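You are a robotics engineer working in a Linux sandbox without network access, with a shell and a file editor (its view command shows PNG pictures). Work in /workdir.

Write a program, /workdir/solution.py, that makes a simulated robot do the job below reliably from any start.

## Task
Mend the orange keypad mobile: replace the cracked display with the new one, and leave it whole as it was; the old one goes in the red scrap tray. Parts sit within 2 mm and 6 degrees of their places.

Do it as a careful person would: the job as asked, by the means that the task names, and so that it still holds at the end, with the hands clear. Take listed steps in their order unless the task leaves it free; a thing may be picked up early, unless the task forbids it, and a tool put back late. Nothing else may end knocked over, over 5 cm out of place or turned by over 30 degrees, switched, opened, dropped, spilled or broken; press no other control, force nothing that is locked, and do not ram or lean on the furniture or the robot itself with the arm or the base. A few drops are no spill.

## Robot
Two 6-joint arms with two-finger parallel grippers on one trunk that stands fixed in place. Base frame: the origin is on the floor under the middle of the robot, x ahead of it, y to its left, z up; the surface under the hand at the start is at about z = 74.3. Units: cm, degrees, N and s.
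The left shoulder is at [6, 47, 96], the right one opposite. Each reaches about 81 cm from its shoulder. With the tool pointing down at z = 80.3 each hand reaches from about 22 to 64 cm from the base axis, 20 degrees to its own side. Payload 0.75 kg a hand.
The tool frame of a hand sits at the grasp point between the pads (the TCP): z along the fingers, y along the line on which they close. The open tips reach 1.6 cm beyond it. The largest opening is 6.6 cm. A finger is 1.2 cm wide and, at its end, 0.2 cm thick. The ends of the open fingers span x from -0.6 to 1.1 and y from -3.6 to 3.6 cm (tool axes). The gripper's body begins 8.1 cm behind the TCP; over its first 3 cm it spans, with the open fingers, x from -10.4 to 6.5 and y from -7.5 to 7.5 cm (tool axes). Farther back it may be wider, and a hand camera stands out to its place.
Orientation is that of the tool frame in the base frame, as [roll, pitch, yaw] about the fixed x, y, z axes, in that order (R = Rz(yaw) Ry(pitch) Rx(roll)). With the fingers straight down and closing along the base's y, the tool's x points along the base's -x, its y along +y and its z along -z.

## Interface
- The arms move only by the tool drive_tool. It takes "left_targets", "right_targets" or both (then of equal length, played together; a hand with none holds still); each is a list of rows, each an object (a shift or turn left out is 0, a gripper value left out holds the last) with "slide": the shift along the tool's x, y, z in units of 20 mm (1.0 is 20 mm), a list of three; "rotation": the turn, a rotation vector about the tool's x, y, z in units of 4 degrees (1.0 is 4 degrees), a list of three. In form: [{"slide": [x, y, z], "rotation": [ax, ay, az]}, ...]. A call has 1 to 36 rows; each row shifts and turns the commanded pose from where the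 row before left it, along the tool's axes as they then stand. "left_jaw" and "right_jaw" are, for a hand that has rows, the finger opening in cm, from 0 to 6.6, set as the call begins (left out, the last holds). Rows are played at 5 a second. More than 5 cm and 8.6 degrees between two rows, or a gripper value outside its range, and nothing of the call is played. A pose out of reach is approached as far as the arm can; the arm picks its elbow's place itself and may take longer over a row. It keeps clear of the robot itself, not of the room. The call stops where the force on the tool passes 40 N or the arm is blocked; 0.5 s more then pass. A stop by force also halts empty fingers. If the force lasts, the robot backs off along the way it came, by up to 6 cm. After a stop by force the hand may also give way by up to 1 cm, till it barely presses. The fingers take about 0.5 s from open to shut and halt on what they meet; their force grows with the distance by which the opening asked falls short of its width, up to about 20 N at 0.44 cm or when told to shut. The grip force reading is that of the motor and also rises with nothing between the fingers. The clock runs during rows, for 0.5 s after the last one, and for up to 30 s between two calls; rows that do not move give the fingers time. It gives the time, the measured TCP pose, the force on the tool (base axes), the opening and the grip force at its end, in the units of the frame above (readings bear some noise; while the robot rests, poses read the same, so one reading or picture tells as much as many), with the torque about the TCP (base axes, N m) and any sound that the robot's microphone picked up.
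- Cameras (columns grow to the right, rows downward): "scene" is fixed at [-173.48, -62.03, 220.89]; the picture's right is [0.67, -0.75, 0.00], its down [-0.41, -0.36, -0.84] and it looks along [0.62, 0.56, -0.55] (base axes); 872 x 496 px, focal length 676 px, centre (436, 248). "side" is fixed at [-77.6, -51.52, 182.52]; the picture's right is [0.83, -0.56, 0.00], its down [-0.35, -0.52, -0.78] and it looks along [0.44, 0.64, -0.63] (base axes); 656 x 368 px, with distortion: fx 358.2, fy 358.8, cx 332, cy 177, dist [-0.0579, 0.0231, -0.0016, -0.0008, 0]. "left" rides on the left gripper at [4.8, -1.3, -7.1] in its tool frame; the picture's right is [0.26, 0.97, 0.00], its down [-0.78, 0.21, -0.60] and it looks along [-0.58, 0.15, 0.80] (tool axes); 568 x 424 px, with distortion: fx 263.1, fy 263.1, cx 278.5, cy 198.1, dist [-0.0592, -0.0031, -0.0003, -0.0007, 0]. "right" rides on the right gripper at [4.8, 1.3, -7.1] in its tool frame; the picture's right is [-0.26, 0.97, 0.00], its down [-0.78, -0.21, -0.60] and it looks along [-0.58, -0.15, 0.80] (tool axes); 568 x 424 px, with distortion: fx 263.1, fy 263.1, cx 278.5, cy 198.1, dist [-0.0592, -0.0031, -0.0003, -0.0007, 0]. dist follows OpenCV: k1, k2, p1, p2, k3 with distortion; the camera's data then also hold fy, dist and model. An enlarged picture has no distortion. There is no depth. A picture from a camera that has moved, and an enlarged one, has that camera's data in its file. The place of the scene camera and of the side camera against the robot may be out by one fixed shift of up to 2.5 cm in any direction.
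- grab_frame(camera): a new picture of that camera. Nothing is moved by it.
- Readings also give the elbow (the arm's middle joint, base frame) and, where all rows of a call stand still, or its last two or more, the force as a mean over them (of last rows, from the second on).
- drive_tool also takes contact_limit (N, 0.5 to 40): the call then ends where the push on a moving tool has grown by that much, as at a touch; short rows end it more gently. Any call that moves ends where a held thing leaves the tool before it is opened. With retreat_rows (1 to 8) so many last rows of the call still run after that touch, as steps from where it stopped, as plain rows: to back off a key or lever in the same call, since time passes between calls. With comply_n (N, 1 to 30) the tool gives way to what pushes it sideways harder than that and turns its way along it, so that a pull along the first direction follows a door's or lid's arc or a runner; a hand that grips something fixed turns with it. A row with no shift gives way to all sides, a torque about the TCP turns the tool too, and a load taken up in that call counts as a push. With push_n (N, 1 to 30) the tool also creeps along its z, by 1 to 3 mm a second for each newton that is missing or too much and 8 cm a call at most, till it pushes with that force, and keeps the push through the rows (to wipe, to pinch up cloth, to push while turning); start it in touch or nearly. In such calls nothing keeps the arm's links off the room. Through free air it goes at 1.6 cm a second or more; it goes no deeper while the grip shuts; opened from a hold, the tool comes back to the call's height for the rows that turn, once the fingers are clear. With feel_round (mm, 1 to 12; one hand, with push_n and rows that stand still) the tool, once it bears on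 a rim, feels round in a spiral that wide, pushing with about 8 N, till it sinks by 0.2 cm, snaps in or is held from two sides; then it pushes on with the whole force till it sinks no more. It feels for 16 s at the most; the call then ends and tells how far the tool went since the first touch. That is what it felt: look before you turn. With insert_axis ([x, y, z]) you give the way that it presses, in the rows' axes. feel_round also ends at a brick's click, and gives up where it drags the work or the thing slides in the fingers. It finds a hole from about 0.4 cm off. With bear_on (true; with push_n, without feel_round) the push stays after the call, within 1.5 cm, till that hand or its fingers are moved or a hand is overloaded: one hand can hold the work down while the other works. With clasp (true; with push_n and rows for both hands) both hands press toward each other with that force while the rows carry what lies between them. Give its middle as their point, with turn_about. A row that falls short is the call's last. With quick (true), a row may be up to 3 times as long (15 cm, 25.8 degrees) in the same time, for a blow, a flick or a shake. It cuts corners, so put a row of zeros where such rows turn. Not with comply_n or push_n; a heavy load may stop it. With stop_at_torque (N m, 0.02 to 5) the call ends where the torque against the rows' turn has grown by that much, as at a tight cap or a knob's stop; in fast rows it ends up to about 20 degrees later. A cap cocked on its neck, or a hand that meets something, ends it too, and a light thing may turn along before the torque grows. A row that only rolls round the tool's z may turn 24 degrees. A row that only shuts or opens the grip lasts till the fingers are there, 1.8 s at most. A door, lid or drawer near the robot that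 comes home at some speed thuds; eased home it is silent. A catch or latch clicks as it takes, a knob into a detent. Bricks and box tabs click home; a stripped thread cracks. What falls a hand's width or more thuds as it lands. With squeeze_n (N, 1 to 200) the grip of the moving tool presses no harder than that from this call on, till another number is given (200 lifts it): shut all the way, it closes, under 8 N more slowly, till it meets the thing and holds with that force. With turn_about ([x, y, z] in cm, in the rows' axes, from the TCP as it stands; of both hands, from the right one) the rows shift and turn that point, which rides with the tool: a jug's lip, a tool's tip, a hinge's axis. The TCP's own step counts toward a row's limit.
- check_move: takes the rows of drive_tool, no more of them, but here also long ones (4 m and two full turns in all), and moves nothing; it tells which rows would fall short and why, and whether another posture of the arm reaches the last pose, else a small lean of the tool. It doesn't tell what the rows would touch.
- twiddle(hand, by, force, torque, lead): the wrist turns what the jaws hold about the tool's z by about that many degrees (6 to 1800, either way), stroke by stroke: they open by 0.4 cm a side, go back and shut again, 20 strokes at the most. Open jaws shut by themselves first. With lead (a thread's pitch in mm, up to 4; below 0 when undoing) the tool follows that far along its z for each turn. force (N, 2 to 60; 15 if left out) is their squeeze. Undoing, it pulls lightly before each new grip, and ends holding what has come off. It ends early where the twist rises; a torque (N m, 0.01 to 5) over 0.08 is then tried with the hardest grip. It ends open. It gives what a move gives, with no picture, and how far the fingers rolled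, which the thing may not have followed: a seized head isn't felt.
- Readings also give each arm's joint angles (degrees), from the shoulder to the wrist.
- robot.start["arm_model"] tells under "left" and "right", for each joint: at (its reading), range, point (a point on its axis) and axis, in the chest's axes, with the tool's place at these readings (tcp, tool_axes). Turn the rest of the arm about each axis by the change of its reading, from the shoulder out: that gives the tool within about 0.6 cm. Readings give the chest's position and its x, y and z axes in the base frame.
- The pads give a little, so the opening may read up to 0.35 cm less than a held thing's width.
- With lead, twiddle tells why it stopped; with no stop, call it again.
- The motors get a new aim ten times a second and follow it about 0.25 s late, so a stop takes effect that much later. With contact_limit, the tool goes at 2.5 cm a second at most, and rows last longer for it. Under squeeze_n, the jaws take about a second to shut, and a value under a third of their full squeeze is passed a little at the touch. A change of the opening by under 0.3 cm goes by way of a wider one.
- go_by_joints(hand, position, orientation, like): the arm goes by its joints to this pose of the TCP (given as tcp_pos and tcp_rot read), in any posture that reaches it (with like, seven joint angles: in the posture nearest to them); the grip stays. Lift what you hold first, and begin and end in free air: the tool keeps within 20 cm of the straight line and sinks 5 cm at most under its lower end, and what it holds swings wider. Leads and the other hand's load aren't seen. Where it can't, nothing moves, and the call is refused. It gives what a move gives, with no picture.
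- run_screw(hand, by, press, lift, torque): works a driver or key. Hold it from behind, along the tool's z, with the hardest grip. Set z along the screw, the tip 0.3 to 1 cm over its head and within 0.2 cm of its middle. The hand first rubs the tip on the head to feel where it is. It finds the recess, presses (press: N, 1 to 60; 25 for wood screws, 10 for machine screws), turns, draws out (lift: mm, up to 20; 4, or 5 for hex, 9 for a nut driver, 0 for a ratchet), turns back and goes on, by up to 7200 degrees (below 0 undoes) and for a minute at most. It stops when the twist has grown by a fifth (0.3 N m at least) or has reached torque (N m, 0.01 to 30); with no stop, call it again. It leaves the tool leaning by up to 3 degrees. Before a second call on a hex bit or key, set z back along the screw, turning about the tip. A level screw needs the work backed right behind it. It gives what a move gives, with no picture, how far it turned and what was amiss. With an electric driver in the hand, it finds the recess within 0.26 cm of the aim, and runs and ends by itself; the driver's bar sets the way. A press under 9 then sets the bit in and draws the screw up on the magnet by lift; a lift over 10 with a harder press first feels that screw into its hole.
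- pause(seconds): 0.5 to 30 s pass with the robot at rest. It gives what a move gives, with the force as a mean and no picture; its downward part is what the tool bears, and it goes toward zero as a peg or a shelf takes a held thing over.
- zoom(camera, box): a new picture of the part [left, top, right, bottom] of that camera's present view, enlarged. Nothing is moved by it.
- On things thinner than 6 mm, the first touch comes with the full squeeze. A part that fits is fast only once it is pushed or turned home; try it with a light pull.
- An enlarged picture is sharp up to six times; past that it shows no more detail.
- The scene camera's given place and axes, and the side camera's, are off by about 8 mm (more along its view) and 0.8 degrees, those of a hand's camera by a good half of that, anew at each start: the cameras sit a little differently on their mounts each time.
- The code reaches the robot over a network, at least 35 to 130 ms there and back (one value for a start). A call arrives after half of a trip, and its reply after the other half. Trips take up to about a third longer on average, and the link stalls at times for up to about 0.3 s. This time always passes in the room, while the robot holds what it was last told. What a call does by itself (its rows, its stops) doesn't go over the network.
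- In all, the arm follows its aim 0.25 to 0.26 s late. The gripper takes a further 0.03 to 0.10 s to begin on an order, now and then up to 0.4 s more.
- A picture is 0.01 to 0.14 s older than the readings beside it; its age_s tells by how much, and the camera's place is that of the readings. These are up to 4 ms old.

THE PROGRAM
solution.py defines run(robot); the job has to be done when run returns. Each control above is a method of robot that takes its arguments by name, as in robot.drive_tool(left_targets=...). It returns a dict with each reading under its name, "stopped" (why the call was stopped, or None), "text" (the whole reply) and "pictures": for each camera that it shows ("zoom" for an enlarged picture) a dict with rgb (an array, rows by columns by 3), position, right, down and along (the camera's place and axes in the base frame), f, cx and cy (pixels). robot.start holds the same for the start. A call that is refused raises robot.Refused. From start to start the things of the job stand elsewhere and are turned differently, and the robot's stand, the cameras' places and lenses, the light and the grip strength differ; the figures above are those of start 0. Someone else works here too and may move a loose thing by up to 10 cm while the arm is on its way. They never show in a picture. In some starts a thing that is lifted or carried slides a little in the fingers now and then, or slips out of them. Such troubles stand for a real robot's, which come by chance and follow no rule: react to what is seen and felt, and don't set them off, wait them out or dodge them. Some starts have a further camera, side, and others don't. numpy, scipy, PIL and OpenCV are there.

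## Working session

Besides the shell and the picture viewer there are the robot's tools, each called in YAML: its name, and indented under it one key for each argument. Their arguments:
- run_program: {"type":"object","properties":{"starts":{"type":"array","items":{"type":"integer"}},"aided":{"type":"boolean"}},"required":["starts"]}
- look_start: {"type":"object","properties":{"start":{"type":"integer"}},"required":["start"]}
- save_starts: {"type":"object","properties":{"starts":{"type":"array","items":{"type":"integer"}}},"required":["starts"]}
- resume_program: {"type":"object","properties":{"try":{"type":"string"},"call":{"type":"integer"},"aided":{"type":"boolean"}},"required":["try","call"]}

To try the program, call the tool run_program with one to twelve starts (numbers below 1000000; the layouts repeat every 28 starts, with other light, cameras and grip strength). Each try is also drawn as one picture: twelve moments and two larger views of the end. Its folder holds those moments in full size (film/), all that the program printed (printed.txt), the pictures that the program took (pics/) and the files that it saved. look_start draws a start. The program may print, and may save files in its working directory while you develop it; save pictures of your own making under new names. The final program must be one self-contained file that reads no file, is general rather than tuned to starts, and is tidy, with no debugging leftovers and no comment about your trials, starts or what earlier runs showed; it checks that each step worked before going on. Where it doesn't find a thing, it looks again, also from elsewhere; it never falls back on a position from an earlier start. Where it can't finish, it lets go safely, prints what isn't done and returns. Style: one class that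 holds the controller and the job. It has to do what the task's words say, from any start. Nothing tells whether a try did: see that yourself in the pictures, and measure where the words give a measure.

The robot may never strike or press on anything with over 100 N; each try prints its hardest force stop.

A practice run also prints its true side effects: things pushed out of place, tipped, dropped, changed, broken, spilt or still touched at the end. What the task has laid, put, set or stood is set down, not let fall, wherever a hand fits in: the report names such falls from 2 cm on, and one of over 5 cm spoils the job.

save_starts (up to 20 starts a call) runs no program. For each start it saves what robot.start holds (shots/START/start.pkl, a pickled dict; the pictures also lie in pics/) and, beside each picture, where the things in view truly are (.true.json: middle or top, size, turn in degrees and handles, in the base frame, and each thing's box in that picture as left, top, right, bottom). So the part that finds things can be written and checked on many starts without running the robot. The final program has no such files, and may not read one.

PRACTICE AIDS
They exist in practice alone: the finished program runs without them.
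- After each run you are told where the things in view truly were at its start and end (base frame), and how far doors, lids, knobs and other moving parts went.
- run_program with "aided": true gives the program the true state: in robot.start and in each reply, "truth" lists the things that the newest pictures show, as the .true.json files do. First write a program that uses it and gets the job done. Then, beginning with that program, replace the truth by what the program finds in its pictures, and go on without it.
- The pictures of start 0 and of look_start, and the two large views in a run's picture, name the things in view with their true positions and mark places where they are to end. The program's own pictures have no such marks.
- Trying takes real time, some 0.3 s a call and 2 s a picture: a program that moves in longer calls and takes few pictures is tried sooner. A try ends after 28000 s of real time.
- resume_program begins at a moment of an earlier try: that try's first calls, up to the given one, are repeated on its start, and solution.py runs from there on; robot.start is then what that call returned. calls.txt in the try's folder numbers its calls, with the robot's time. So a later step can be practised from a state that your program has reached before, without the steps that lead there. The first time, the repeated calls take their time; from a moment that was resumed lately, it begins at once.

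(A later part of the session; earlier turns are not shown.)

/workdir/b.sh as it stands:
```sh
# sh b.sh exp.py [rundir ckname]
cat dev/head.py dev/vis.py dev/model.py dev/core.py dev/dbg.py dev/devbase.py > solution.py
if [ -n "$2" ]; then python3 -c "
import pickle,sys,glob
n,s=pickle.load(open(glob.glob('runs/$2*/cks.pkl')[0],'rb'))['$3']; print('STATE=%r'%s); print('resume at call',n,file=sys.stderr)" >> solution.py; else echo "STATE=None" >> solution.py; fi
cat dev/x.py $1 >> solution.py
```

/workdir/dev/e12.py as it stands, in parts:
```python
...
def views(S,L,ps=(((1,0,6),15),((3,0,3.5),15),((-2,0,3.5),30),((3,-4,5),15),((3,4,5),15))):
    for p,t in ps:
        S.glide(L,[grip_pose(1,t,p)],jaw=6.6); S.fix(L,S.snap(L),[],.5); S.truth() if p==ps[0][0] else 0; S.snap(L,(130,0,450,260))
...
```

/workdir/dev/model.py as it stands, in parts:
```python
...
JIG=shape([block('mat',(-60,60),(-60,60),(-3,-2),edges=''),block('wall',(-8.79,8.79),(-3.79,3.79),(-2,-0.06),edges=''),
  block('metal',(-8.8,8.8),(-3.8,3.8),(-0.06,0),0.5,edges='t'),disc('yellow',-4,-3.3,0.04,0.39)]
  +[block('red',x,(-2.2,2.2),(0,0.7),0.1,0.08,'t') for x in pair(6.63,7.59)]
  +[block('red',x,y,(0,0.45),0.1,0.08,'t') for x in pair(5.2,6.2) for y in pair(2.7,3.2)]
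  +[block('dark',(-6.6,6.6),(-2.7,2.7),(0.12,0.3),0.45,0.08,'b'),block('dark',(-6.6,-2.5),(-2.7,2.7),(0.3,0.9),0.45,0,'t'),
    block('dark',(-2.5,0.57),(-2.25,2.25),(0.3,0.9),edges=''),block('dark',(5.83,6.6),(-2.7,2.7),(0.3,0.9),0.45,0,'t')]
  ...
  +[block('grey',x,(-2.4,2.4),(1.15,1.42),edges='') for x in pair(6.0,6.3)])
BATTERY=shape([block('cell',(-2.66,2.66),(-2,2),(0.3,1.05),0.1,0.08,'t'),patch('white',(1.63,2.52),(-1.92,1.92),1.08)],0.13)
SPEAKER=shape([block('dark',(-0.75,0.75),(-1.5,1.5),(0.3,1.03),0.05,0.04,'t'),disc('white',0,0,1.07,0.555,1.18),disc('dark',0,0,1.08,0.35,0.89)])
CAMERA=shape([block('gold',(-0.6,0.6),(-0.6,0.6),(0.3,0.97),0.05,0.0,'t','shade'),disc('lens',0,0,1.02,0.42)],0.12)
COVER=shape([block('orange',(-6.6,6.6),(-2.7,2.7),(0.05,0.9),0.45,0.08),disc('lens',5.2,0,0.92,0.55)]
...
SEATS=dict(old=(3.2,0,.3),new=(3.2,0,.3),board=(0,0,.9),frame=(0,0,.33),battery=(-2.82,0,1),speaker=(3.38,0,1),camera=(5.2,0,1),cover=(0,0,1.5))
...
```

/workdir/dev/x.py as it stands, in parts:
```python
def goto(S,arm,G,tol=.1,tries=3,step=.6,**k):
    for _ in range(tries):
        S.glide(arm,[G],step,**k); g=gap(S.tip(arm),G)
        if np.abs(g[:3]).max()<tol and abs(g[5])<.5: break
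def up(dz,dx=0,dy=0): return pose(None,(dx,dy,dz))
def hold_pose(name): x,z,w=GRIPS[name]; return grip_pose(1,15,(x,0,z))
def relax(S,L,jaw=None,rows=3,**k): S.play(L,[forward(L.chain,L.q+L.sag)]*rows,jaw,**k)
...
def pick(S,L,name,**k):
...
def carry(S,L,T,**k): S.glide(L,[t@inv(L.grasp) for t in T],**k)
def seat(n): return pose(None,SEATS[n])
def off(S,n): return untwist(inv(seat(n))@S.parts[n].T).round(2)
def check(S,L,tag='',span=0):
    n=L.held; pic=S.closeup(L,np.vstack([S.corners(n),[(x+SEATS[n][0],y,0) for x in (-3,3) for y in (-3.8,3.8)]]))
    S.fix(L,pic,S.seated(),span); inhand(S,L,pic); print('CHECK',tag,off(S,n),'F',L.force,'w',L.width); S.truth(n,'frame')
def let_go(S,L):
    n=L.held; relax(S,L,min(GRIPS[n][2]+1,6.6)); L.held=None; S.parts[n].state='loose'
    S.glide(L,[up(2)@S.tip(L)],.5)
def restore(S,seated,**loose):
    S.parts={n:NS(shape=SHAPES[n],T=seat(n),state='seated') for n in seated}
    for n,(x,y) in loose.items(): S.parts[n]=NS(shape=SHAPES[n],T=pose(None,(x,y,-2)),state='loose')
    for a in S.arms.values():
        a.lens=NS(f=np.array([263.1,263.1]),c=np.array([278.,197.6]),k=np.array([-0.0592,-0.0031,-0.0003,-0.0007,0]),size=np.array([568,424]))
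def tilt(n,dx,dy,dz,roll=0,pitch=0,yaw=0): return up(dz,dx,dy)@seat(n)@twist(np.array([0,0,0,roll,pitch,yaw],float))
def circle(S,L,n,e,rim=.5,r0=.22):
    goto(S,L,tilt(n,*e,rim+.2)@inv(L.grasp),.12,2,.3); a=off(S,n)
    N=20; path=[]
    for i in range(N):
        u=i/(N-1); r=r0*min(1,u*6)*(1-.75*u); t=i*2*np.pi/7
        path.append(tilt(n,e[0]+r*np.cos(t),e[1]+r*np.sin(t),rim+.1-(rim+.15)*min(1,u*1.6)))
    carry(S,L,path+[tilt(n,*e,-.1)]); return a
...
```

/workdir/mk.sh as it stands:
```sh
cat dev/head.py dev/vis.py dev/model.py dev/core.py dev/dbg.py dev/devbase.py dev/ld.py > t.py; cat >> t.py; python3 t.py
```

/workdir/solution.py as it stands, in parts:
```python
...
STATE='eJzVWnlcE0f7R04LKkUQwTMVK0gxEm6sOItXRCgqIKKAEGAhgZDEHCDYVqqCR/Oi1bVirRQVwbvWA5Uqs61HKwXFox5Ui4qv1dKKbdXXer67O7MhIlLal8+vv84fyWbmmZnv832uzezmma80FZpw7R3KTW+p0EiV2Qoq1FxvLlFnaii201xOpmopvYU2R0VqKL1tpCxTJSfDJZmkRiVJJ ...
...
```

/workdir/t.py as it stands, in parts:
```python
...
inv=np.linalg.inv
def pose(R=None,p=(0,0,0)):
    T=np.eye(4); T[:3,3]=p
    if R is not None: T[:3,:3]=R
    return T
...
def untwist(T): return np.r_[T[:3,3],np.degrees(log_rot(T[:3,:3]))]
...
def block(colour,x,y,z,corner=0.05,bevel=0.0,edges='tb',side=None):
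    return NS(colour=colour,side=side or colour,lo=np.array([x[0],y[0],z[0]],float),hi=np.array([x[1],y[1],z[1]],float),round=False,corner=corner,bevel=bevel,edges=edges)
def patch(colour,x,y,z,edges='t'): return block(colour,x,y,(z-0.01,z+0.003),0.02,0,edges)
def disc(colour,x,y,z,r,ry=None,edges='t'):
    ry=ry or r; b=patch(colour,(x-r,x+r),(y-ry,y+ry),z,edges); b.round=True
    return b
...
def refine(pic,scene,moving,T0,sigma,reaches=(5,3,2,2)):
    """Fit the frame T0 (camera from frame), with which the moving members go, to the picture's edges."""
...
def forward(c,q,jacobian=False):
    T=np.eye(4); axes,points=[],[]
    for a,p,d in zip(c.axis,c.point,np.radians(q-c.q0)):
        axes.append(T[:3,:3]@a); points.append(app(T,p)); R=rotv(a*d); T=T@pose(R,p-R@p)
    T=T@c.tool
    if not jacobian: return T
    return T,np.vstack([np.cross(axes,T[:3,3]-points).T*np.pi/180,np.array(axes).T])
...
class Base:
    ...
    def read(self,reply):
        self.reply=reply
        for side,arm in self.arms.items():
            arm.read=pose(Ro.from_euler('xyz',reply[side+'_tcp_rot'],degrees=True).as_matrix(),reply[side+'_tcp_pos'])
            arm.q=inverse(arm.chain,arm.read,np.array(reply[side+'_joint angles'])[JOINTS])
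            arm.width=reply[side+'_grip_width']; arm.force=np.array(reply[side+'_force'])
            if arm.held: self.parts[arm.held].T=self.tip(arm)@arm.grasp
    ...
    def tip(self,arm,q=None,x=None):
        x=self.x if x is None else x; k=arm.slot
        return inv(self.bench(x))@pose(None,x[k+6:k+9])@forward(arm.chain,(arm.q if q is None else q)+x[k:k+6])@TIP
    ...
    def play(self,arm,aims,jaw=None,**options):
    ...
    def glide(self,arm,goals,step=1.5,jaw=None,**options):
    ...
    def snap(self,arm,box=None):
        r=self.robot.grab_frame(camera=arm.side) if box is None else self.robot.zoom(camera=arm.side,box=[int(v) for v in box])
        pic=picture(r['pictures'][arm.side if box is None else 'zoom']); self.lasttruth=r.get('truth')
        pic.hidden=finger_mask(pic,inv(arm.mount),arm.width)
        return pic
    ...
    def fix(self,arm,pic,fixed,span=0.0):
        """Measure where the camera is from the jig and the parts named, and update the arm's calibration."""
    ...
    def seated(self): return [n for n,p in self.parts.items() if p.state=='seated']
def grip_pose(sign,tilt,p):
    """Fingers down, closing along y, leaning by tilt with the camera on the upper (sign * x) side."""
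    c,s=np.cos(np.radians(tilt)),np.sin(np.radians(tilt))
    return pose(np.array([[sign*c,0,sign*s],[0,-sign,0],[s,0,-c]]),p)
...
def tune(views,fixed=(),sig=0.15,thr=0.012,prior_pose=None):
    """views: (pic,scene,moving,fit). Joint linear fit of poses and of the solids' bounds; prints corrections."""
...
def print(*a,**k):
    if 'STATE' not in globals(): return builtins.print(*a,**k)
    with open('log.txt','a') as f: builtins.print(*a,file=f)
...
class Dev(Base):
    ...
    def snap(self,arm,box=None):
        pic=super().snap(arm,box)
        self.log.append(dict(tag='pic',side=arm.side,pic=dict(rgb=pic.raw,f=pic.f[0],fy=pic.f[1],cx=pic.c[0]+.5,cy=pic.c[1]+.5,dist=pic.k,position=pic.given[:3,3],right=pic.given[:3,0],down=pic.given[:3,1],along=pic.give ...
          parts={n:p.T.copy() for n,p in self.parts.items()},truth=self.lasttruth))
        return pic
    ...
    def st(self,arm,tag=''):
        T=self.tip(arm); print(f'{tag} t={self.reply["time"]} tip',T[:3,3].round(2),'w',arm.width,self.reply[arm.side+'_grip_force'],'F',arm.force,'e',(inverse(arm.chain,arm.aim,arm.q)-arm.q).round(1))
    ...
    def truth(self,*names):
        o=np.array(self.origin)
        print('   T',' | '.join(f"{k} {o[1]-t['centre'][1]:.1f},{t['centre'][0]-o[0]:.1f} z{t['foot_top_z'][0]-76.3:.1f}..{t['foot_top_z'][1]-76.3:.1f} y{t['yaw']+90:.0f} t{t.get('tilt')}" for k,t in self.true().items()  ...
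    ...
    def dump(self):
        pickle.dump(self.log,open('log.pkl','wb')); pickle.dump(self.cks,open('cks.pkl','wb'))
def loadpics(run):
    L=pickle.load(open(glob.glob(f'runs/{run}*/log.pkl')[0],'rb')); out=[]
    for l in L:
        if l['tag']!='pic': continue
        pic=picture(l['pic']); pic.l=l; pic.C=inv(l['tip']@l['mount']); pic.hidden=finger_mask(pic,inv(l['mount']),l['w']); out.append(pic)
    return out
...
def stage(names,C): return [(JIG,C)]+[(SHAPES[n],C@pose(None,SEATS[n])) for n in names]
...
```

```bash
cd /workdir && cat > dev/t1.py <<'E'
P=loadpics('017_start0'); views=[]
al='board frame battery speaker camera'.split()
items=[(P[i],al) for i in list(range(13))]+[(P[i],['board','frame','speaker','camera']) for i in (18,19,20)]+[(P[i],['board','frame','camera']) for i in (26,27,28)]
for r in ('019_start0','020_start0'): Q=loadpics(r); items+=[(Q[0],al),(Q[1],al)]
for s in range(8):
    Q=loadpics(f'016_start{s}'); items+=[(Q[6],al),(Q[7],al)]
for pic,names in items:
    sc=stage(names,pic.C); mv=list(range(len(sc)))
    f=refine(pic,sc,mv,pic.C,[.3]*3+[1]*3,(5,3,2,2)); views.append((pic,stage(names,f.T),mv,f))
    if pic.f[0]>300:
        out=[]
        for k,n in enumerate(names):
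            if n in('board','frame'): continue
            g=refine(pic,stage(names,f.T),[k+1],f.T@pose(None,SEATS[n]),[.3,.3,.3,4,4,4],(4,3,2)); out.append(f'{n[0]} {g.n} '+' '.join('%.2f'%v for v in untwist(inv(f.T@pose(None,SEATS[n]))@g.T)))
        print(' | '.join(out))
tune(views,fixed=[(JIG,2,range(6))],thr=.01)
E
sh mk.sh < dev/t1.py | grep -v "oval\|stripe\|^JIG\|^FRAME\|^BOARD"
```

```text
b 118 0.00 0.02 -0.02 1.24 -0.47 -0.23 | s 90 0.03 0.00 -0.03 0.50 -1.23 0.21 | c 50 0.00 0.00 -0.08 0.32 0.05 0.05
b 79 0.02 0.02 -0.05 0.70 -1.08 -0.41 | s 88 -0.00 0.03 0.06 1.42 0.89 -0.02 | c 57 -0.01 0.01 0.12 -0.31 -0.39 -0.07
b 165 -0.08 0.04 0.13 1.50 5.11 0.40 | s 89 0.04 -0.01 -0.07 0.24 -0.02 0.22 | c 12 -0.02 -0.01 -0.02 -0.52 -0.17 0.74
b 70 -0.01 -0.01 -0.05 -0.31 -0.45 0.07 | s 68 0.01 -0.03 0.10 -0.91 0.56 0.24 | c 58 -0.01 -0.04 0.24 0.20 -0.41 0.66
b 74 0.02 0.01 -0.01 0.25 -0.85 -0.01 | s 73 -0.00 0.06 0.10 1.23 1.03 -0.02 | c 58 -0.01 0.05 0.16 -0.79 -0.37 0.77
b 102 -0.03 -0.03 -0.05 -0.66 2.44 0.02 | s 0 0.00 0.00 0.00 -0.00 -0.00 0.00 | c 0 0.00 0.00 0.00 -0.00 -0.00 0.00
s 80 0.07 0.05 0.08 -0.40 0.49 0.15 | c 56 -0.00 0.01 0.15 -0.42 -0.33 0.07
c 1 0.01 0.01 -0.01 -0.04 0.04 -0.00
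b 121 -0.06 -0.01 -0.03 -0.36 3.59 0.11 | s 0 -0.00 0.00 0.00 -0.00 0.00 -0.00 | c 0 -0.00 -0.00 0.00 -0.00 0.00 -0.00
b 124 -0.06 -0.01 -0.02 -0.41 3.45 0.14 | s 0 0.00 0.00 0.00 -0.00 -0.00 0.00 | c 0 -0.00 -0.00 0.00 -0.00 -0.00 0.00
b 134 0.00 0.01 -0.04 0.80 -0.69 -0.08 | s 90 0.02 -0.00 -0.05 0.43 -0.92 0.21 | c 44 -0.00 0.01 -0.11 0.35 0.71 0.26
b 150 -0.01 -0.00 -0.04 -0.18 -0.53 0.01 | s 104 0.02 0.01 0.05 0.28 -1.21 0.16 | c 54 -0.02 0.01 0.25 -0.84 -1.11 0.20
b 163 -0.06 -0.00 -0.14 0.22 0.18 -0.06 | s 103 0.02 0.03 0.05 1.33 -1.14 0.05 | c 44 -0.03 0.02 0.28 -0.60 -1.08 0.15
b 139 0.10 0.06 0.18 -0.62 -1.76 0.28 | s 88 0.03 0.01 -0.01 0.77 -1.14 0.19 | c 57 0.00 -0.01 0.02 -0.48 -0.65 1.05
b 144 -0.02 0.02 -0.11 1.18 -0.41 -0.19 | s 84 0.03 0.01 -0.01 0.86 -1.36 0.16 | c 43 -0.01 0.01 0.18 -0.43 -1.10 0.68
b 150 -0.02 -0.01 -0.06 -0.40 -0.27 -0.04 | s 91 -0.00 0.02 0.09 0.16 -0.13 0.21 | c 18 -0.00 0.02 0.05 -0.04 -0.20 0.46
b 140 0.03 0.04 0.11 -0.58 -0.67 0.14 | s 90 0.02 -0.02 -0.05 -0.16 -0.86 0.05 | c 8 0.00 0.07 -0.01 -0.22 -0.01 -0.14
b 158 -0.03 -0.00 -0.08 0.14 -0.22 -0.11 | s 102 0.01 0.03 0.12 0.83 -0.84 0.18 | c 54 -0.04 0.02 0.36 -0.86 -1.33 -0.84
median |res| 0.248 -> 0.156
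BATTERY 0 cell 2306 x:-2.66>-2.69 2.66 y:-2.00 2.00>2.01 z:0.30? 1.05>0.98
BATTERY 1 white 2240 x:1.63>1.65 2.52>2.53 y:-1.92 1.92>1.91 z:1.07? 1.08>1.11
SPEAKER 0 dark 957 x:-0.75>-0.78 0.75>0.79 y:-1.50>-1.52 1.50>1.54 z:0.30? 1.03>0.94
SPEAKER 1 white 1165 x:-0.56>-0.53 0.56>0.57 y:-1.18 1.18>1.16 z:1.06? 1.07
SPEAKER 2 dark 858 x:-0.35>-0.34 0.35>0.36 y:-0.89>-0.88 0.89 z:1.07? 1.08>1.11
CAMERA 0 gold 668 x:-0.60>-0.62 0.60>0.62 y:-0.60 0.60 z:0.30? 0.97>0.98
CAMERA 1 lens 822 x:-0.42 0.42 y:-0.42 0.42 z:1.01? 1.02>1.06
```

```bash
cd /workdir && python3 - <<'E'
s=open('dev/model.py').read()
s=s.replace("block('cell',(-2.66,2.66),(-2,2),(0.3,1.05),0.1,0.08,'t'),patch('white',(1.63,2.52),(-1.92,1.92),1.08)","block('cell',(-2.69,2.67),(-2,2),(0.3,1.0),0.1,0.05,'t'),patch('white',(1.65,2.53),(-1.92,1.92),1.08)")
s=s.replace("block('dark',(-0.75,0.75),(-1.5,1.5),(0.3,1.03),0.05,0.04,'t'),disc('white',0,0,1.07,0.555,1.18),disc('dark',0,0,1.08,0.35,0.89)","block('dark',(-0.77,0.77),(-1.52,1.52),(0.3,0.97),0.05,0.03,'t'),disc('white',0.01,0,1.07,0.55,1.17),disc('dark',0.01,0,1.1,0.35,0.885)")
s=s.replace("block('gold',(-0.6,0.6),(-0.6,0.6),(0.3,0.97)","block('gold',(-0.61,0.61),(-0.605,0.605),(0.3,0.97)").replace("disc('lens',0,0,1.02,","disc('lens',0,0,1.04,")
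open('dev/model.py','w').write(s)
E
sh mk.sh < dev/t1.py | grep -v "oval\|stripe\|^JIG\|^FRAME\|^BOARD" | cut -c1-130
cat > dev/e15.py <<'E'
def tilt_for(S,L,T): pass
def park(S,L,x,y):
    n=L.held; T=pose(None,(x,y,-2)); z=S.parts[n].T[2,3]+2
    carry(S,L,[up(z)@T,up(.8)@T]); carry(S,L,[up(-.1)@T],step=.3); let_go(S,L); S.parts[n].T=T
    S.glide(L,[up(3)@S.tip(L)])
def press(S,L,x,z,deep=(.3,.8,1.5,2.5),y=0):
    goto(S,L,grip_pose(1,20,(x,y,z+.6)),jaw=0)
    S.glide(L,[grip_pose(1,20,(x,y,z+.15))],.2); q=L.q.copy()
    for d in deep:
        S.play(L,[forward(L.chain,q+L.sag+[0,.95+d,d*.3,0,0,0])]*2); S.st(L,'  press %.1f'%d)
    S.glide(L,[grip_pose(1,20,(x,y,z+1.2))],.3)
def run(robot):
    S=Dev(robot,STATE); L=S.arms['left']; rng=np.random.default_rng(1)
    restore(S,'board frame battery speaker camera'.split(),cover=(-1.8,-16.9))
    try:
        S.glide(L,[grip_pose(1,15,(1,0,4))]); S.fix(L,S.snap(L),S.seated(),.3)
        n='cover'
        S.glide(L,[grip_pose(1,15,(-1.8,-16.9,4))]); pick(S,L,n)
        carry(S,L,[up(3.6)@S.parts[n].T,up(1.2)@seat(n)]); check(S,L,'hover',.3)
        for i,e in enumerate(((0,0),(.15,0),(0,.15),(-.25,0),(0,-.25),(0,0))):
            goto(S,L,tilt(n,*e,.7)@inv(L.grasp),.06,3,.3); print('== straight',e,'above',off(S,n))
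            for dz in (.35,.1,-.2,-.8):
                carry(S,L,[tilt(n,*e,dz)],step=.15); print('  cmd',dz,off(S,n),L.force)
            check(S,L)
            if i<5: relax(S,L); S.glide(L,[up(1.1)@S.tip(L)],.3)
        let_go(S,L); S.snap(L); S.truth()
        for x in (0,-4,3): press(S,L,x,2.4); S.snap(L); S.truth('cover','frame')
    finally: S.dump()
E
sh b.sh dev/e15.py 016_start0 small
```

```text
b 123 -0.00 0.04 0.05 1.82 0.33 -0.40 | s 111 -0.01 0.04 0.05 2.08 0.67 0.32 | c 49 0.02 0.01 -0.11 0.58 -0.15 -0.69
b 79 -0.01 0.02 -0.02 0.85 -0.08 -0.45 | s 95 0.02 0.05 0.08 1.91 -0.23 -0.24 | c 59 0.00 -0.00 0.07 -0.60 -0.49 0.32
b 174 -0.04 0.04 0.05 1.09 2.89 0.27 | s 90 0.08 -0.00 -0.09 0.31 -1.59 0.28 | c 13 -0.02 0.00 -0.02 -0.44 -0.18 0.68
b 72 0.00 -0.01 0.02 -0.35 0.20 0.14 | s 68 0.03 -0.04 0.13 -0.75 -0.34 0.40 | c 63 -0.01 -0.04 0.12 -0.92 0.04 0.38
b 74 0.02 0.02 0.04 0.42 -0.07 -0.11 | s 80 0.01 0.08 0.15 1.08 1.05 -0.14 | c 62 -0.00 0.05 0.12 -0.27 -0.39 0.47
b 113 -0.01 -0.03 -0.03 -0.37 0.62 -0.05 | s 0 0.00 0.00 0.00 0.00 0.00 -0.00 | c 0 0.00 -0.00 0.00 0.00 0.00 -0.00
s 80 0.11 0.05 0.12 -0.90 -1.11 0.30 | c 60 0.01 0.01 0.13 -0.50 -0.98 0.42
c 0 0.00 0.00 0.00 0.00 0.00 -0.00
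b 138 -0.02 -0.01 -0.01 -0.25 0.98 0.01 | s 0 -0.00 0.00 0.00 -0.00 -0.00 0.00 | c 0 0.00 -0.00 0.00 -0.00 -0.00 0.00
b 141 -0.02 -0.01 -0.01 -0.36 1.02 0.04 | s 0 0.00 0.00 0.00 0.00 -0.00 0.00 | c 0 0.00 0.00 0.00 0.00 -0.00 0.00
b 136 0.00 0.02 0.00 1.00 -0.25 -0.14 | s 111 -0.02 0.04 0.07 2.11 1.26 0.39 | c 34 -0.00 0.02 -0.08 0.27 0.64 0.43
b 156 0.02 -0.00 -0.01 -0.82 -1.30 0.25 | s 111 0.02 0.02 0.04 0.72 -1.00 0.19 | c 59 -0.04 0.02 0.30 -0.85 -0.50 -0.08
b 163 -0.03 -0.00 -0.12 0.25 -0.48 -0.06 | s 110 0.03 0.03 0.03 1.36 -1.36 0.17 | c 52 -0.03 0.02 0.26 -0.52 -0.71 -0.19
b 138 0.11 0.06 0.20 -0.51 -1.80 0.27 | s 91 0.05 0.04 0.10 1.88 -1.96 0.19 | c 55 0.01 -0.01 0.01 -0.38 -0.65 0.00
b 143 0.01 0.02 -0.06 1.28 -1.16 -0.26 | s 103 -0.00 0.02 0.09 0.83 0.06 0.25 | c 50 -0.02 0.02 0.20 -0.33 -0.78 0.02
b 152 -0.00 -0.01 -0.04 -0.51 -0.79 0.06 | s 111 -0.02 0.03 0.07 1.26 0.67 0.28 | c 24 0.00 0.03 0.07 -0.07 -0.39 0.08
b 140 0.04 0.04 0.13 -0.67 -1.02 0.17 | s 92 0.00 0.01 0.02 0.84 -0.04 0.15 | c 9 -0.00 0.06 -0.00 -0.19 -0.01 -0.16
b 161 -0.02 -0.00 -0.07 -0.07 -0.69 0.00 | s 111 0.02 0.02 0.03 0.59 -1.09 0.17 | c 57 -0.04 0.03 0.35 -0.60 -0.88 -0.76
median |res| 0.242 -> 0.16
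BATTERY 0 cell 2428 x:-2.69>-2.73 2.67 y:-2.00>-2.02 2.00>2.02 z:0.30? 1.00>0.91
BATTERY 1 white 2240 x:1.65 2.53 y:-1.92 1.92>1.91 z:1.07? 1.08>1.12
SPEAKER 0 dark 1058 x:-0.77>-0.79 0.77>0.79 y:-1.52 1.52>1.55 z:0.30? 0.97>0.88
SPEAKER 1 white 1180 x:-0.54 0.56>0.57 y:-1.17>-1.19 1.17 z:1.06? 1.07>1.08
SPEAKER 2 dark 861 x:-0.34 0.36 y:-0.89 0.89 z:1.09? 1.10
CAMERA 0 gold 761 x:-0.61>-0.62 0.61>0.62 y:-0.60 0.60 z:0.30? 0.97
CAMERA 1 lens 823 x:-0.42 0.42 y:-0.42 0.42 z:1.03? 1.04>1.06resume at call 25
```

resume_program:
  try: "016_start0"
  call: 25
  aided: true

```text
start 0: the program ran to its end; ended at 155 s after 103 calls; force stops 0; side effects: none; picture: runs/021_start0/film.png
truly, at the start (base frame, cm): new display middle [51.1, -11.9, 75.1], turned -89.0 degrees; front shell middle [45.0, 4.0, 76.9], turned -90.0 degrees; grey middle frame middle [45.0, 4.0, 77.3], turned -90.0 degrees; orange back cover middle [45.0, 4.0, 78.2], turned -90.0 degrees; red scrap tray top [38.8, -16.1, 74.7], turned 89.0 degrees; red scrap tray middle [38.8, -16.1, 75.5], turned 89.0 degrees; white spray pump middle [28.5, -34.3, 78.7], turned -90.0 degrees; yellow cloth middle [46.0, -37.5, 75.5]; phone repair leaflet middle [71.2, -4.8, 87.3], turned -91.0 degrees
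truly, at the end (base frame, cm): new display middle [51.1, -11.9, 75.1], turned -89.0 degrees; green phone battery middle [45.0, 6.8, 77.8], turned -90.0 degrees; black speaker box middle [45.0, 0.6, 77.8], turned -90.0 degrees; front shell middle [45.0, 4.0, 76.9], turned -90.0 degrees; grey middle frame middle [45.0, 4.0, 77.3], turned -90.0 degrees; orange back cover middle [45.0, 4.0, 78.2], turned -90.0 degrees; red scrap tray top [38.8, -16.1, 74.7], turned 89.0 degrees; white spray pump middle [28.5, -34.3, 78.7], turned -90.0 degrees; red scrap tray middle [38.8, -16.1, 75.5], turned 89.0 degrees; phone repair leaflet middle [71.2, -4.8, 87.3], turned -91.0 degrees; yellow cloth middle [46.0, -37.5, 75.5]; white tray middle [67.8, -48.0, 75.5], turned -90.0 degrees
```

```bash
cd /workdir && grep -v "^fix\|^   see" runs/021*/log.txt | cut -c1-220
```

```text
shut t=44.5 tip [ -1.79 -16.79  -1.64] w 5.33 20.1 F [ 1.1  0.3 -0.2] e [ 0.  -1.2 -0.5 -0.   0.1  0.2]
   grasp off nominal [-0.01 -0.01  0.04 -0.21  0.17 -0.16]
   grasp off nominal [-0.01 -0.02  0.03 -0.08  0.25 -0.21]
CHECK hover [-0.28  0.18  1.01  0.3   0.09 -0.  ] F [-4.3  4.4  1.2] w 5.33
   T frame 0.0,0.0 z0.3..1.8 y0 t0 | cover -0.2,0.2 z2.6..3.5 y0 t0
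== straight (0, 0) above [-0.03 -0.11  0.56 -0.29 -0.    0.05]
  cmd 0.35 [-0.01  0.01  0.05  0.12  0.1  -0.24] [-6.6  6.6  1.5]
  cmd 0.1 [ 0.    0.03  0.06 -0.18 -0.19 -0.01] [ 3.4 -3.  -1. ]
  ! 56.8 None ['heard: snap']
  cmd -0.2 [-0.03  0.02 -0.09  0.01  0.01  0.04] [-5.2  6.  11.3]
  cmd -0.8 [-0.02  0.03 -0.1   0.01  0.01  0.04] [-9.4 10.9 13.7]
   grasp off nominal [-0.02 -0.02  0.02 -0.09  0.48 -0.22]
CHECK  [-0.03  0.03 -0.11  0.01  0.24  0.04] F [-9.4 10.9 13.7] w 5.33
   T frame 0.0,0.0 z0.3..1.8 y0 t0 | cover 0.0,0.0 z1.5..2.4 y0 t0
  ! 61.7 None ['heard: pop']
== straight (0.15, 0) above [ 0.25 -0.04  0.68 -0.1  -0.26  0.2 ]
  cmd 0.35 [0.12 0.04 0.4  0.1  0.04 0.05] [-2.2  1.9  1.8]
  cmd 0.1 [0.09 0.09 0.17 0.1  0.14 0.05] [-2.2  2.7  3.5]
  cmd -0.2 [ 0.09  0.11  0.09 -0.09 -0.25  0.01] [-1.4  3.6 11. ]
  cmd -0.8 [ 0.11  0.12 -0.03  0.11 -0.15 -0.14] [-5.7  8.9 17.1]
   grasp off nominal [-0.05 -0.02  0.02 -0.12  2.02 -0.15]
CHECK  [ 0.14  0.06  0.04 -0.05  1.31  0.03] F [-5.7  8.9 17.1] w 5.33
   T frame 0.0,0.0 z0.3..1.8 y0 t0 | cover 0.1,0.1 z1.4..2.6 y0 t1
== straight (0, 0.15) above [-0.18  0.14  0.54 -0.03  0.04  0.06]
  cmd 0.35 [-0.13  0.24  0.27 -0.03  0.04  0.16] [-4.2  4.8  1.5]
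  cmd 0.1 [ 0.03  0.41  0.25  0.35 -0.36  0.28] [-2.1  2.2  4.3]
  cmd -0.2 [ 0.04  0.41  0.24  0.26 -0.46  0.16] [-2.6  3.8  5.1]
  cmd -0.8 [ 0.19  0.5   0.17  0.26 -0.86  0.46] [-7.7  8.1 12.4]
   grasp off nominal [-0.06 -0.03  0.09 -0.75  2.88 -0.39]
CHECK  [ 0.12  0.52  0.24 -0.29  0.06  0.19] F [-7.7  8.1 12.4] w 5.33
   T frame 0.0,0.0 z0.3..1.8 y0 t0 | cover 0.1,0.5 z1.7..2.6 y0 t0
== straight (-0.25, 0) above [-0.23  0.01  0.68 -0.   -0.03  0.3 ]
  cmd 0.35 [-0.16  0.15  0.31  0.3  -0.22  0.1 ] [-0.2 -1.3  1.1]
  cmd 0.1 [-0.18  0.15  0.28  0.3  -0.22  0.1 ] [ 3.7 -1.9  7.5]
  cmd -0.2 [-0.09  0.23  0.26  0.39 -0.52  0.24] [-0.2  1.1 10. ]
  cmd -0.8 [ 0.05  0.38  0.24  0.59 -1.11  0.41] [-2.5  4.4 12. ]
   grasp off nominal [-0.09 -0.02  0.07 -0.84  4.29 -0.42]
CHECK  [0.02 0.38 0.22 0.48 0.32 0.39] F [-2.5  4.4 12. ] w 5.33
   T frame 0.0,0.0 z0.3..1.8 y0 t0 | cover 0.1,0.4 z1.7..2.7 y0 t0
== straight (0, -0.25) above [-0.01 -0.3   0.7  -0.08  0.23 -0.09]
  cmd 0.35 [-0.01 -0.34  0.34  0.02 -0.26  0.06] [ 0.  -0.3  1. ]
  cmd 0.1 [-0.09 -0.02  0.11  0.21  0.04  0.02] [-4.3  3.7  1.8]
  ! 105.9 None ['heard: snap']
  cmd -0.2 [-0.04 -0.02 -0.05  0.31 -0.25  0.26] [ 2.  -0.4  4. ]
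  cmd -0.8 [-0.03  0.   -0.06  0.31 -0.45  0.17] [-5.6  9.1 13.4]
   grasp off nominal [-0.09 -0.03  0.08 -1.08  5.03 -0.38]
CHECK  [-0.03  0.   -0.06  0.07  0.3   0.2 ] F [-5.6  9.1 13.4] w 5.33
   T frame 0.0,0.0 z0.3..1.8 y0 t0 | cover 0.0,0.0 z1.5..2.4 y0 t0
  ! 111.1 None ['heard: pop']
== straight (0, 0) above [-0.13  0.03  0.57  0.18  0.29 -0.38]
  cmd 0.35 [ 0.07  0.05  0.44  0.07 -0.2   0.2 ] [0.2 0.3 1.5]
  cmd 0.1 [-0.03 -0.03  0.03  0.09 -0.09 -0.09] [-5.   3.3  2.5]
  ! 117.7 None ['heard: snap']
  cmd -0.2 [-0.03 -0.02 -0.05 -0.2   0.1   0.01] [-8.4  9.2  5.4]
  cmd -0.8 [-0.01  0.01 -0.07 -0.29 -0.19 -0.02] [-7.   8.  18.5]
   grasp off nominal [-0.11 -0.03  0.09 -0.86  5.63 -0.28]
CHECK  [-0.03  0.   -0.05 -0.08  0.4   0.08] F [-7.   8.  18.5] w 5.33
   T frame 0.0,0.0 z0.3..1.8 y0 t0 | cover 0.0,0.0 z1.5..2.4 y0 t0
   T board 0.0,0.0 z0.9..1.4 y0 t0 | battery -2.8,0.0 z1.0..2.1 y0 t0 | speaker 3.4,0.0 z1.0..2.0 y0 t0 | camera 5.2,0.0 z1.0..2.0 y0 t0 | frame 0.0,0.0 z0.3..1.8 y0 t0 | cover 0.0,0.0 z1.5..2.4 y0 t0
  press 0.3 t=127.9 tip [0.07 0.   2.6 ] w 0.0 16.0 F [-2.   1.6  6.2] e [-0.  -0.1 -0.4 -0.  -0.1  0. ]
  press 0.8 t=128.9 tip [0.07 0.01 2.59] w 0.0 15.2 F [-1.8  2.6 10. ] e [ 0.1  0.4 -0.2 -0.2 -0.1  0.1]
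  press 1.5 t=129.9 tip [0.07 0.03 2.57] w 0.0 15.4 F [-3.7  3.3 16.7] e [ 0.1  1.1 -0.1 -0.3  0.1  0.1]
  press 2.5 t=130.8 tip [0.07 0.04 2.57] w 0.0 16.2 F [-8.2  8.1 23.9] e [ 0.1  2.1  0.2 -0.4  0.1  0.1]
   T frame 0.0,0.0 z0.3..1.8 y0 t0 | cover 0.0,0.0 z1.5..2.4 y0 t0
  press 0.3 t=139.0 tip [-3.84  0.19  2.64] w 0.0 15.8 F [-1.5  1.1  3.9] e [ 0.  -0.1 -0.3 -0.1  0.1  0.2]
  press 0.8 t=140.0 tip [-3.84  0.2   2.62] w 0.0 16.5 F [-3.1  1.9  9.7] e [ 0.   0.4 -0.1 -0.1  0.1  0.2]
  press 1.5 t=140.9 tip [-3.84  0.21  2.59] w 0.0 15.5 F [-5.   4.8 18.3] e [ 0.   1.1  0.  -0.2  0.3  0.1]
  press 2.5 t=141.9 tip [-3.85  0.22  2.59] w 0.0 16.3 F [-2.9  3.1 25.1] e [ 0.2  2.   0.3 -0.6  0.2  0.1]
   T frame 0.0,0.0 z0.3..1.8 y0 t0 | cover 0.0,0.0 z1.5..2.4 y0 t0
  press 0.3 t=149.9 tip [ 3.05 -0.01  2.61] w 0.0 15.6 F [-3.6  4.1  5.7] e [-0.  -0.1 -0.3  0.  -0.1 -0. ]
  press 0.8 t=150.9 tip [3.04 0.   2.59] w 0.0 15.6 F [-2.   3.1 10.2] e [ 0.1  0.4 -0.2 -0.2 -0.1  0.2]
  press 1.5 t=151.9 tip [3.05 0.01 2.58] w 0.0 15.7 F [-7.   8.1 17.9] e [ 0.1  1.   0.1 -0.2 -0.2 -0. ]
  press 2.5 t=152.9 tip [3.05 0.02 2.57] w 0.0 16.3 F [-4.4  6.5 24.4] e [ 0.2  2.   0.4 -0.5 -0.1  0.1]
   T frame 0.0,0.0 z0.3..1.8 y0 t0 | cover 0.0,0.0 z1.5..2.4 y0 t0
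```

```bash
cd /workdir && python3 - <<'E'
s=open('dev/e15.py').read()
x=open('dev/x.py').read().replace("return grip_pose(1,15,(x,0,z))","return grip_pose(1,20 if name in ('camera','speaker','old') else 15,(x,0,z))")
open('dev/x.py','w').write(x+s[s.index('def park'):s.index('def run')])
E
cat > dev/e16.py <<'E'
def run(robot):
    S=Dev(robot,STATE); L=S.arms['left']; rng=np.random.default_rng(1)
    restore(S,'old board frame battery speaker camera'.split(),cover=(-1.8,-16.9))
    try:
        S.glide(L,[grip_pose(1,15,(1,0,4))]); S.fix(L,S.snap(L),S.seated(),.3)
        for n,xy in dict(battery=(8.5,-17),speaker=(-11,-2),camera=(-11,3)).items():
            pick(S,L,n); park(S,L,*xy); S.glide(L,[grip_pose(1,15,(0,0,4.5))])
        for n,xy,rim in (('frame',(-5,-9.3),.65),('board',(-5,8),.4),('old',(7,-9.5),.6)):
            pick(S,L,n); check(S,L,'hover',.3)
            for i,e in enumerate(((0,0),(.15,0),(0,.15),(-.2,-.15))):
                goto(S,L,tilt(n,*e,rim+.25)@inv(L.grasp),.06,3,.3); print('== straight',e,'above',off(S,n))
                for dz in (rim-.15,.15,-.2):
                    carry(S,L,[tilt(n,*e,dz)],step=.15); print('  cmd %.2f'%dz,off(S,n),L.force)
                check(S,L); relax(S,L); S.glide(L,[up(1.1)@S.tip(L)],.3)
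            for i in range(4):
                e=rng.uniform(-.08,.08,2); a=circle(S,L,n,e,rim); print(n,'circle',e.round(2),'above',a,'end',off(S,n),L.force)
                if i==3: check(S,L)
                relax(S,L); S.glide(L,[up(1.1)@S.tip(L)],.3)
            S.glide(L,[up(.5)@S.tip(L)]); park(S,L,*xy); S.glide(L,[grip_pose(1,15,(0,0,4.5))])
    finally: S.dump()
E
sh b.sh dev/e16.py 016_start0 small
```

```text
resume at call 25
```

resume_program:
  try: "016_start0"
  call: 25
  aided: true

```text
start 0: the program ran to its end; ended at 395 s after 252 calls; force stops 0; side effects: none; picture: runs/022_start0/film.png
truly, at the start (base frame, cm): new display middle [51.1, -11.9, 75.1], turned -89.0 degrees; front shell middle [45.0, 4.0, 76.9], turned -90.0 degrees; grey middle frame middle [45.0, 4.0, 77.3], turned -90.0 degrees; orange back cover middle [45.0, 4.0, 78.2], turned -90.0 degrees; red scrap tray top [38.8, -16.1, 74.7], turned 89.0 degrees; red scrap tray middle [38.8, -16.1, 75.5], turned 89.0 degrees; white spray pump middle [28.5, -34.3, 78.7], turned -90.0 degrees; yellow cloth middle [46.0, -37.5, 75.5]; phone repair leaflet middle [71.2, -4.8, 87.3], turned -91.0 degrees
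truly, at the end (base frame, cm): new display middle [51.1, -11.9, 75.1], turned -89.0 degrees; blue main board middle [53.2, 8.8, 74.5], turned -89.0 degrees; green phone battery middle [27.9, -4.6, 74.8], turned -90.0 degrees; black speaker box middle [43.0, 14.9, 74.8], turned -90.0 degrees; camera module middle [48.1, 14.8, 74.8], turned -90.0 degrees; front shell middle [45.0, 4.0, 76.9], turned -90.0 degrees; grey middle frame middle [35.9, 8.8, 75.0], turned -91.0 degrees; orange back cover middle [28.1, 5.8, 74.7], turned -90.0 degrees; cracked display middle [35.6, -3.0, 74.6], turned -90.0 degrees; red scrap tray top [38.8, -16.1, 74.7], turned 89.0 degrees; white spray pump middle [28.5, -34.3, 78.7], turned -90.0 degrees; red scrap tray middle [38.8, -16.1, 75.5], turned 89.0 degrees; yellow cloth middle [46.0, -37.5, 75.5]; phone repair leaflet middle [71.2, -4.8, 87.3], turned -91.0 degrees; white tray middle [67.8, -48.0, 75.5], turned -90.0 degrees
```

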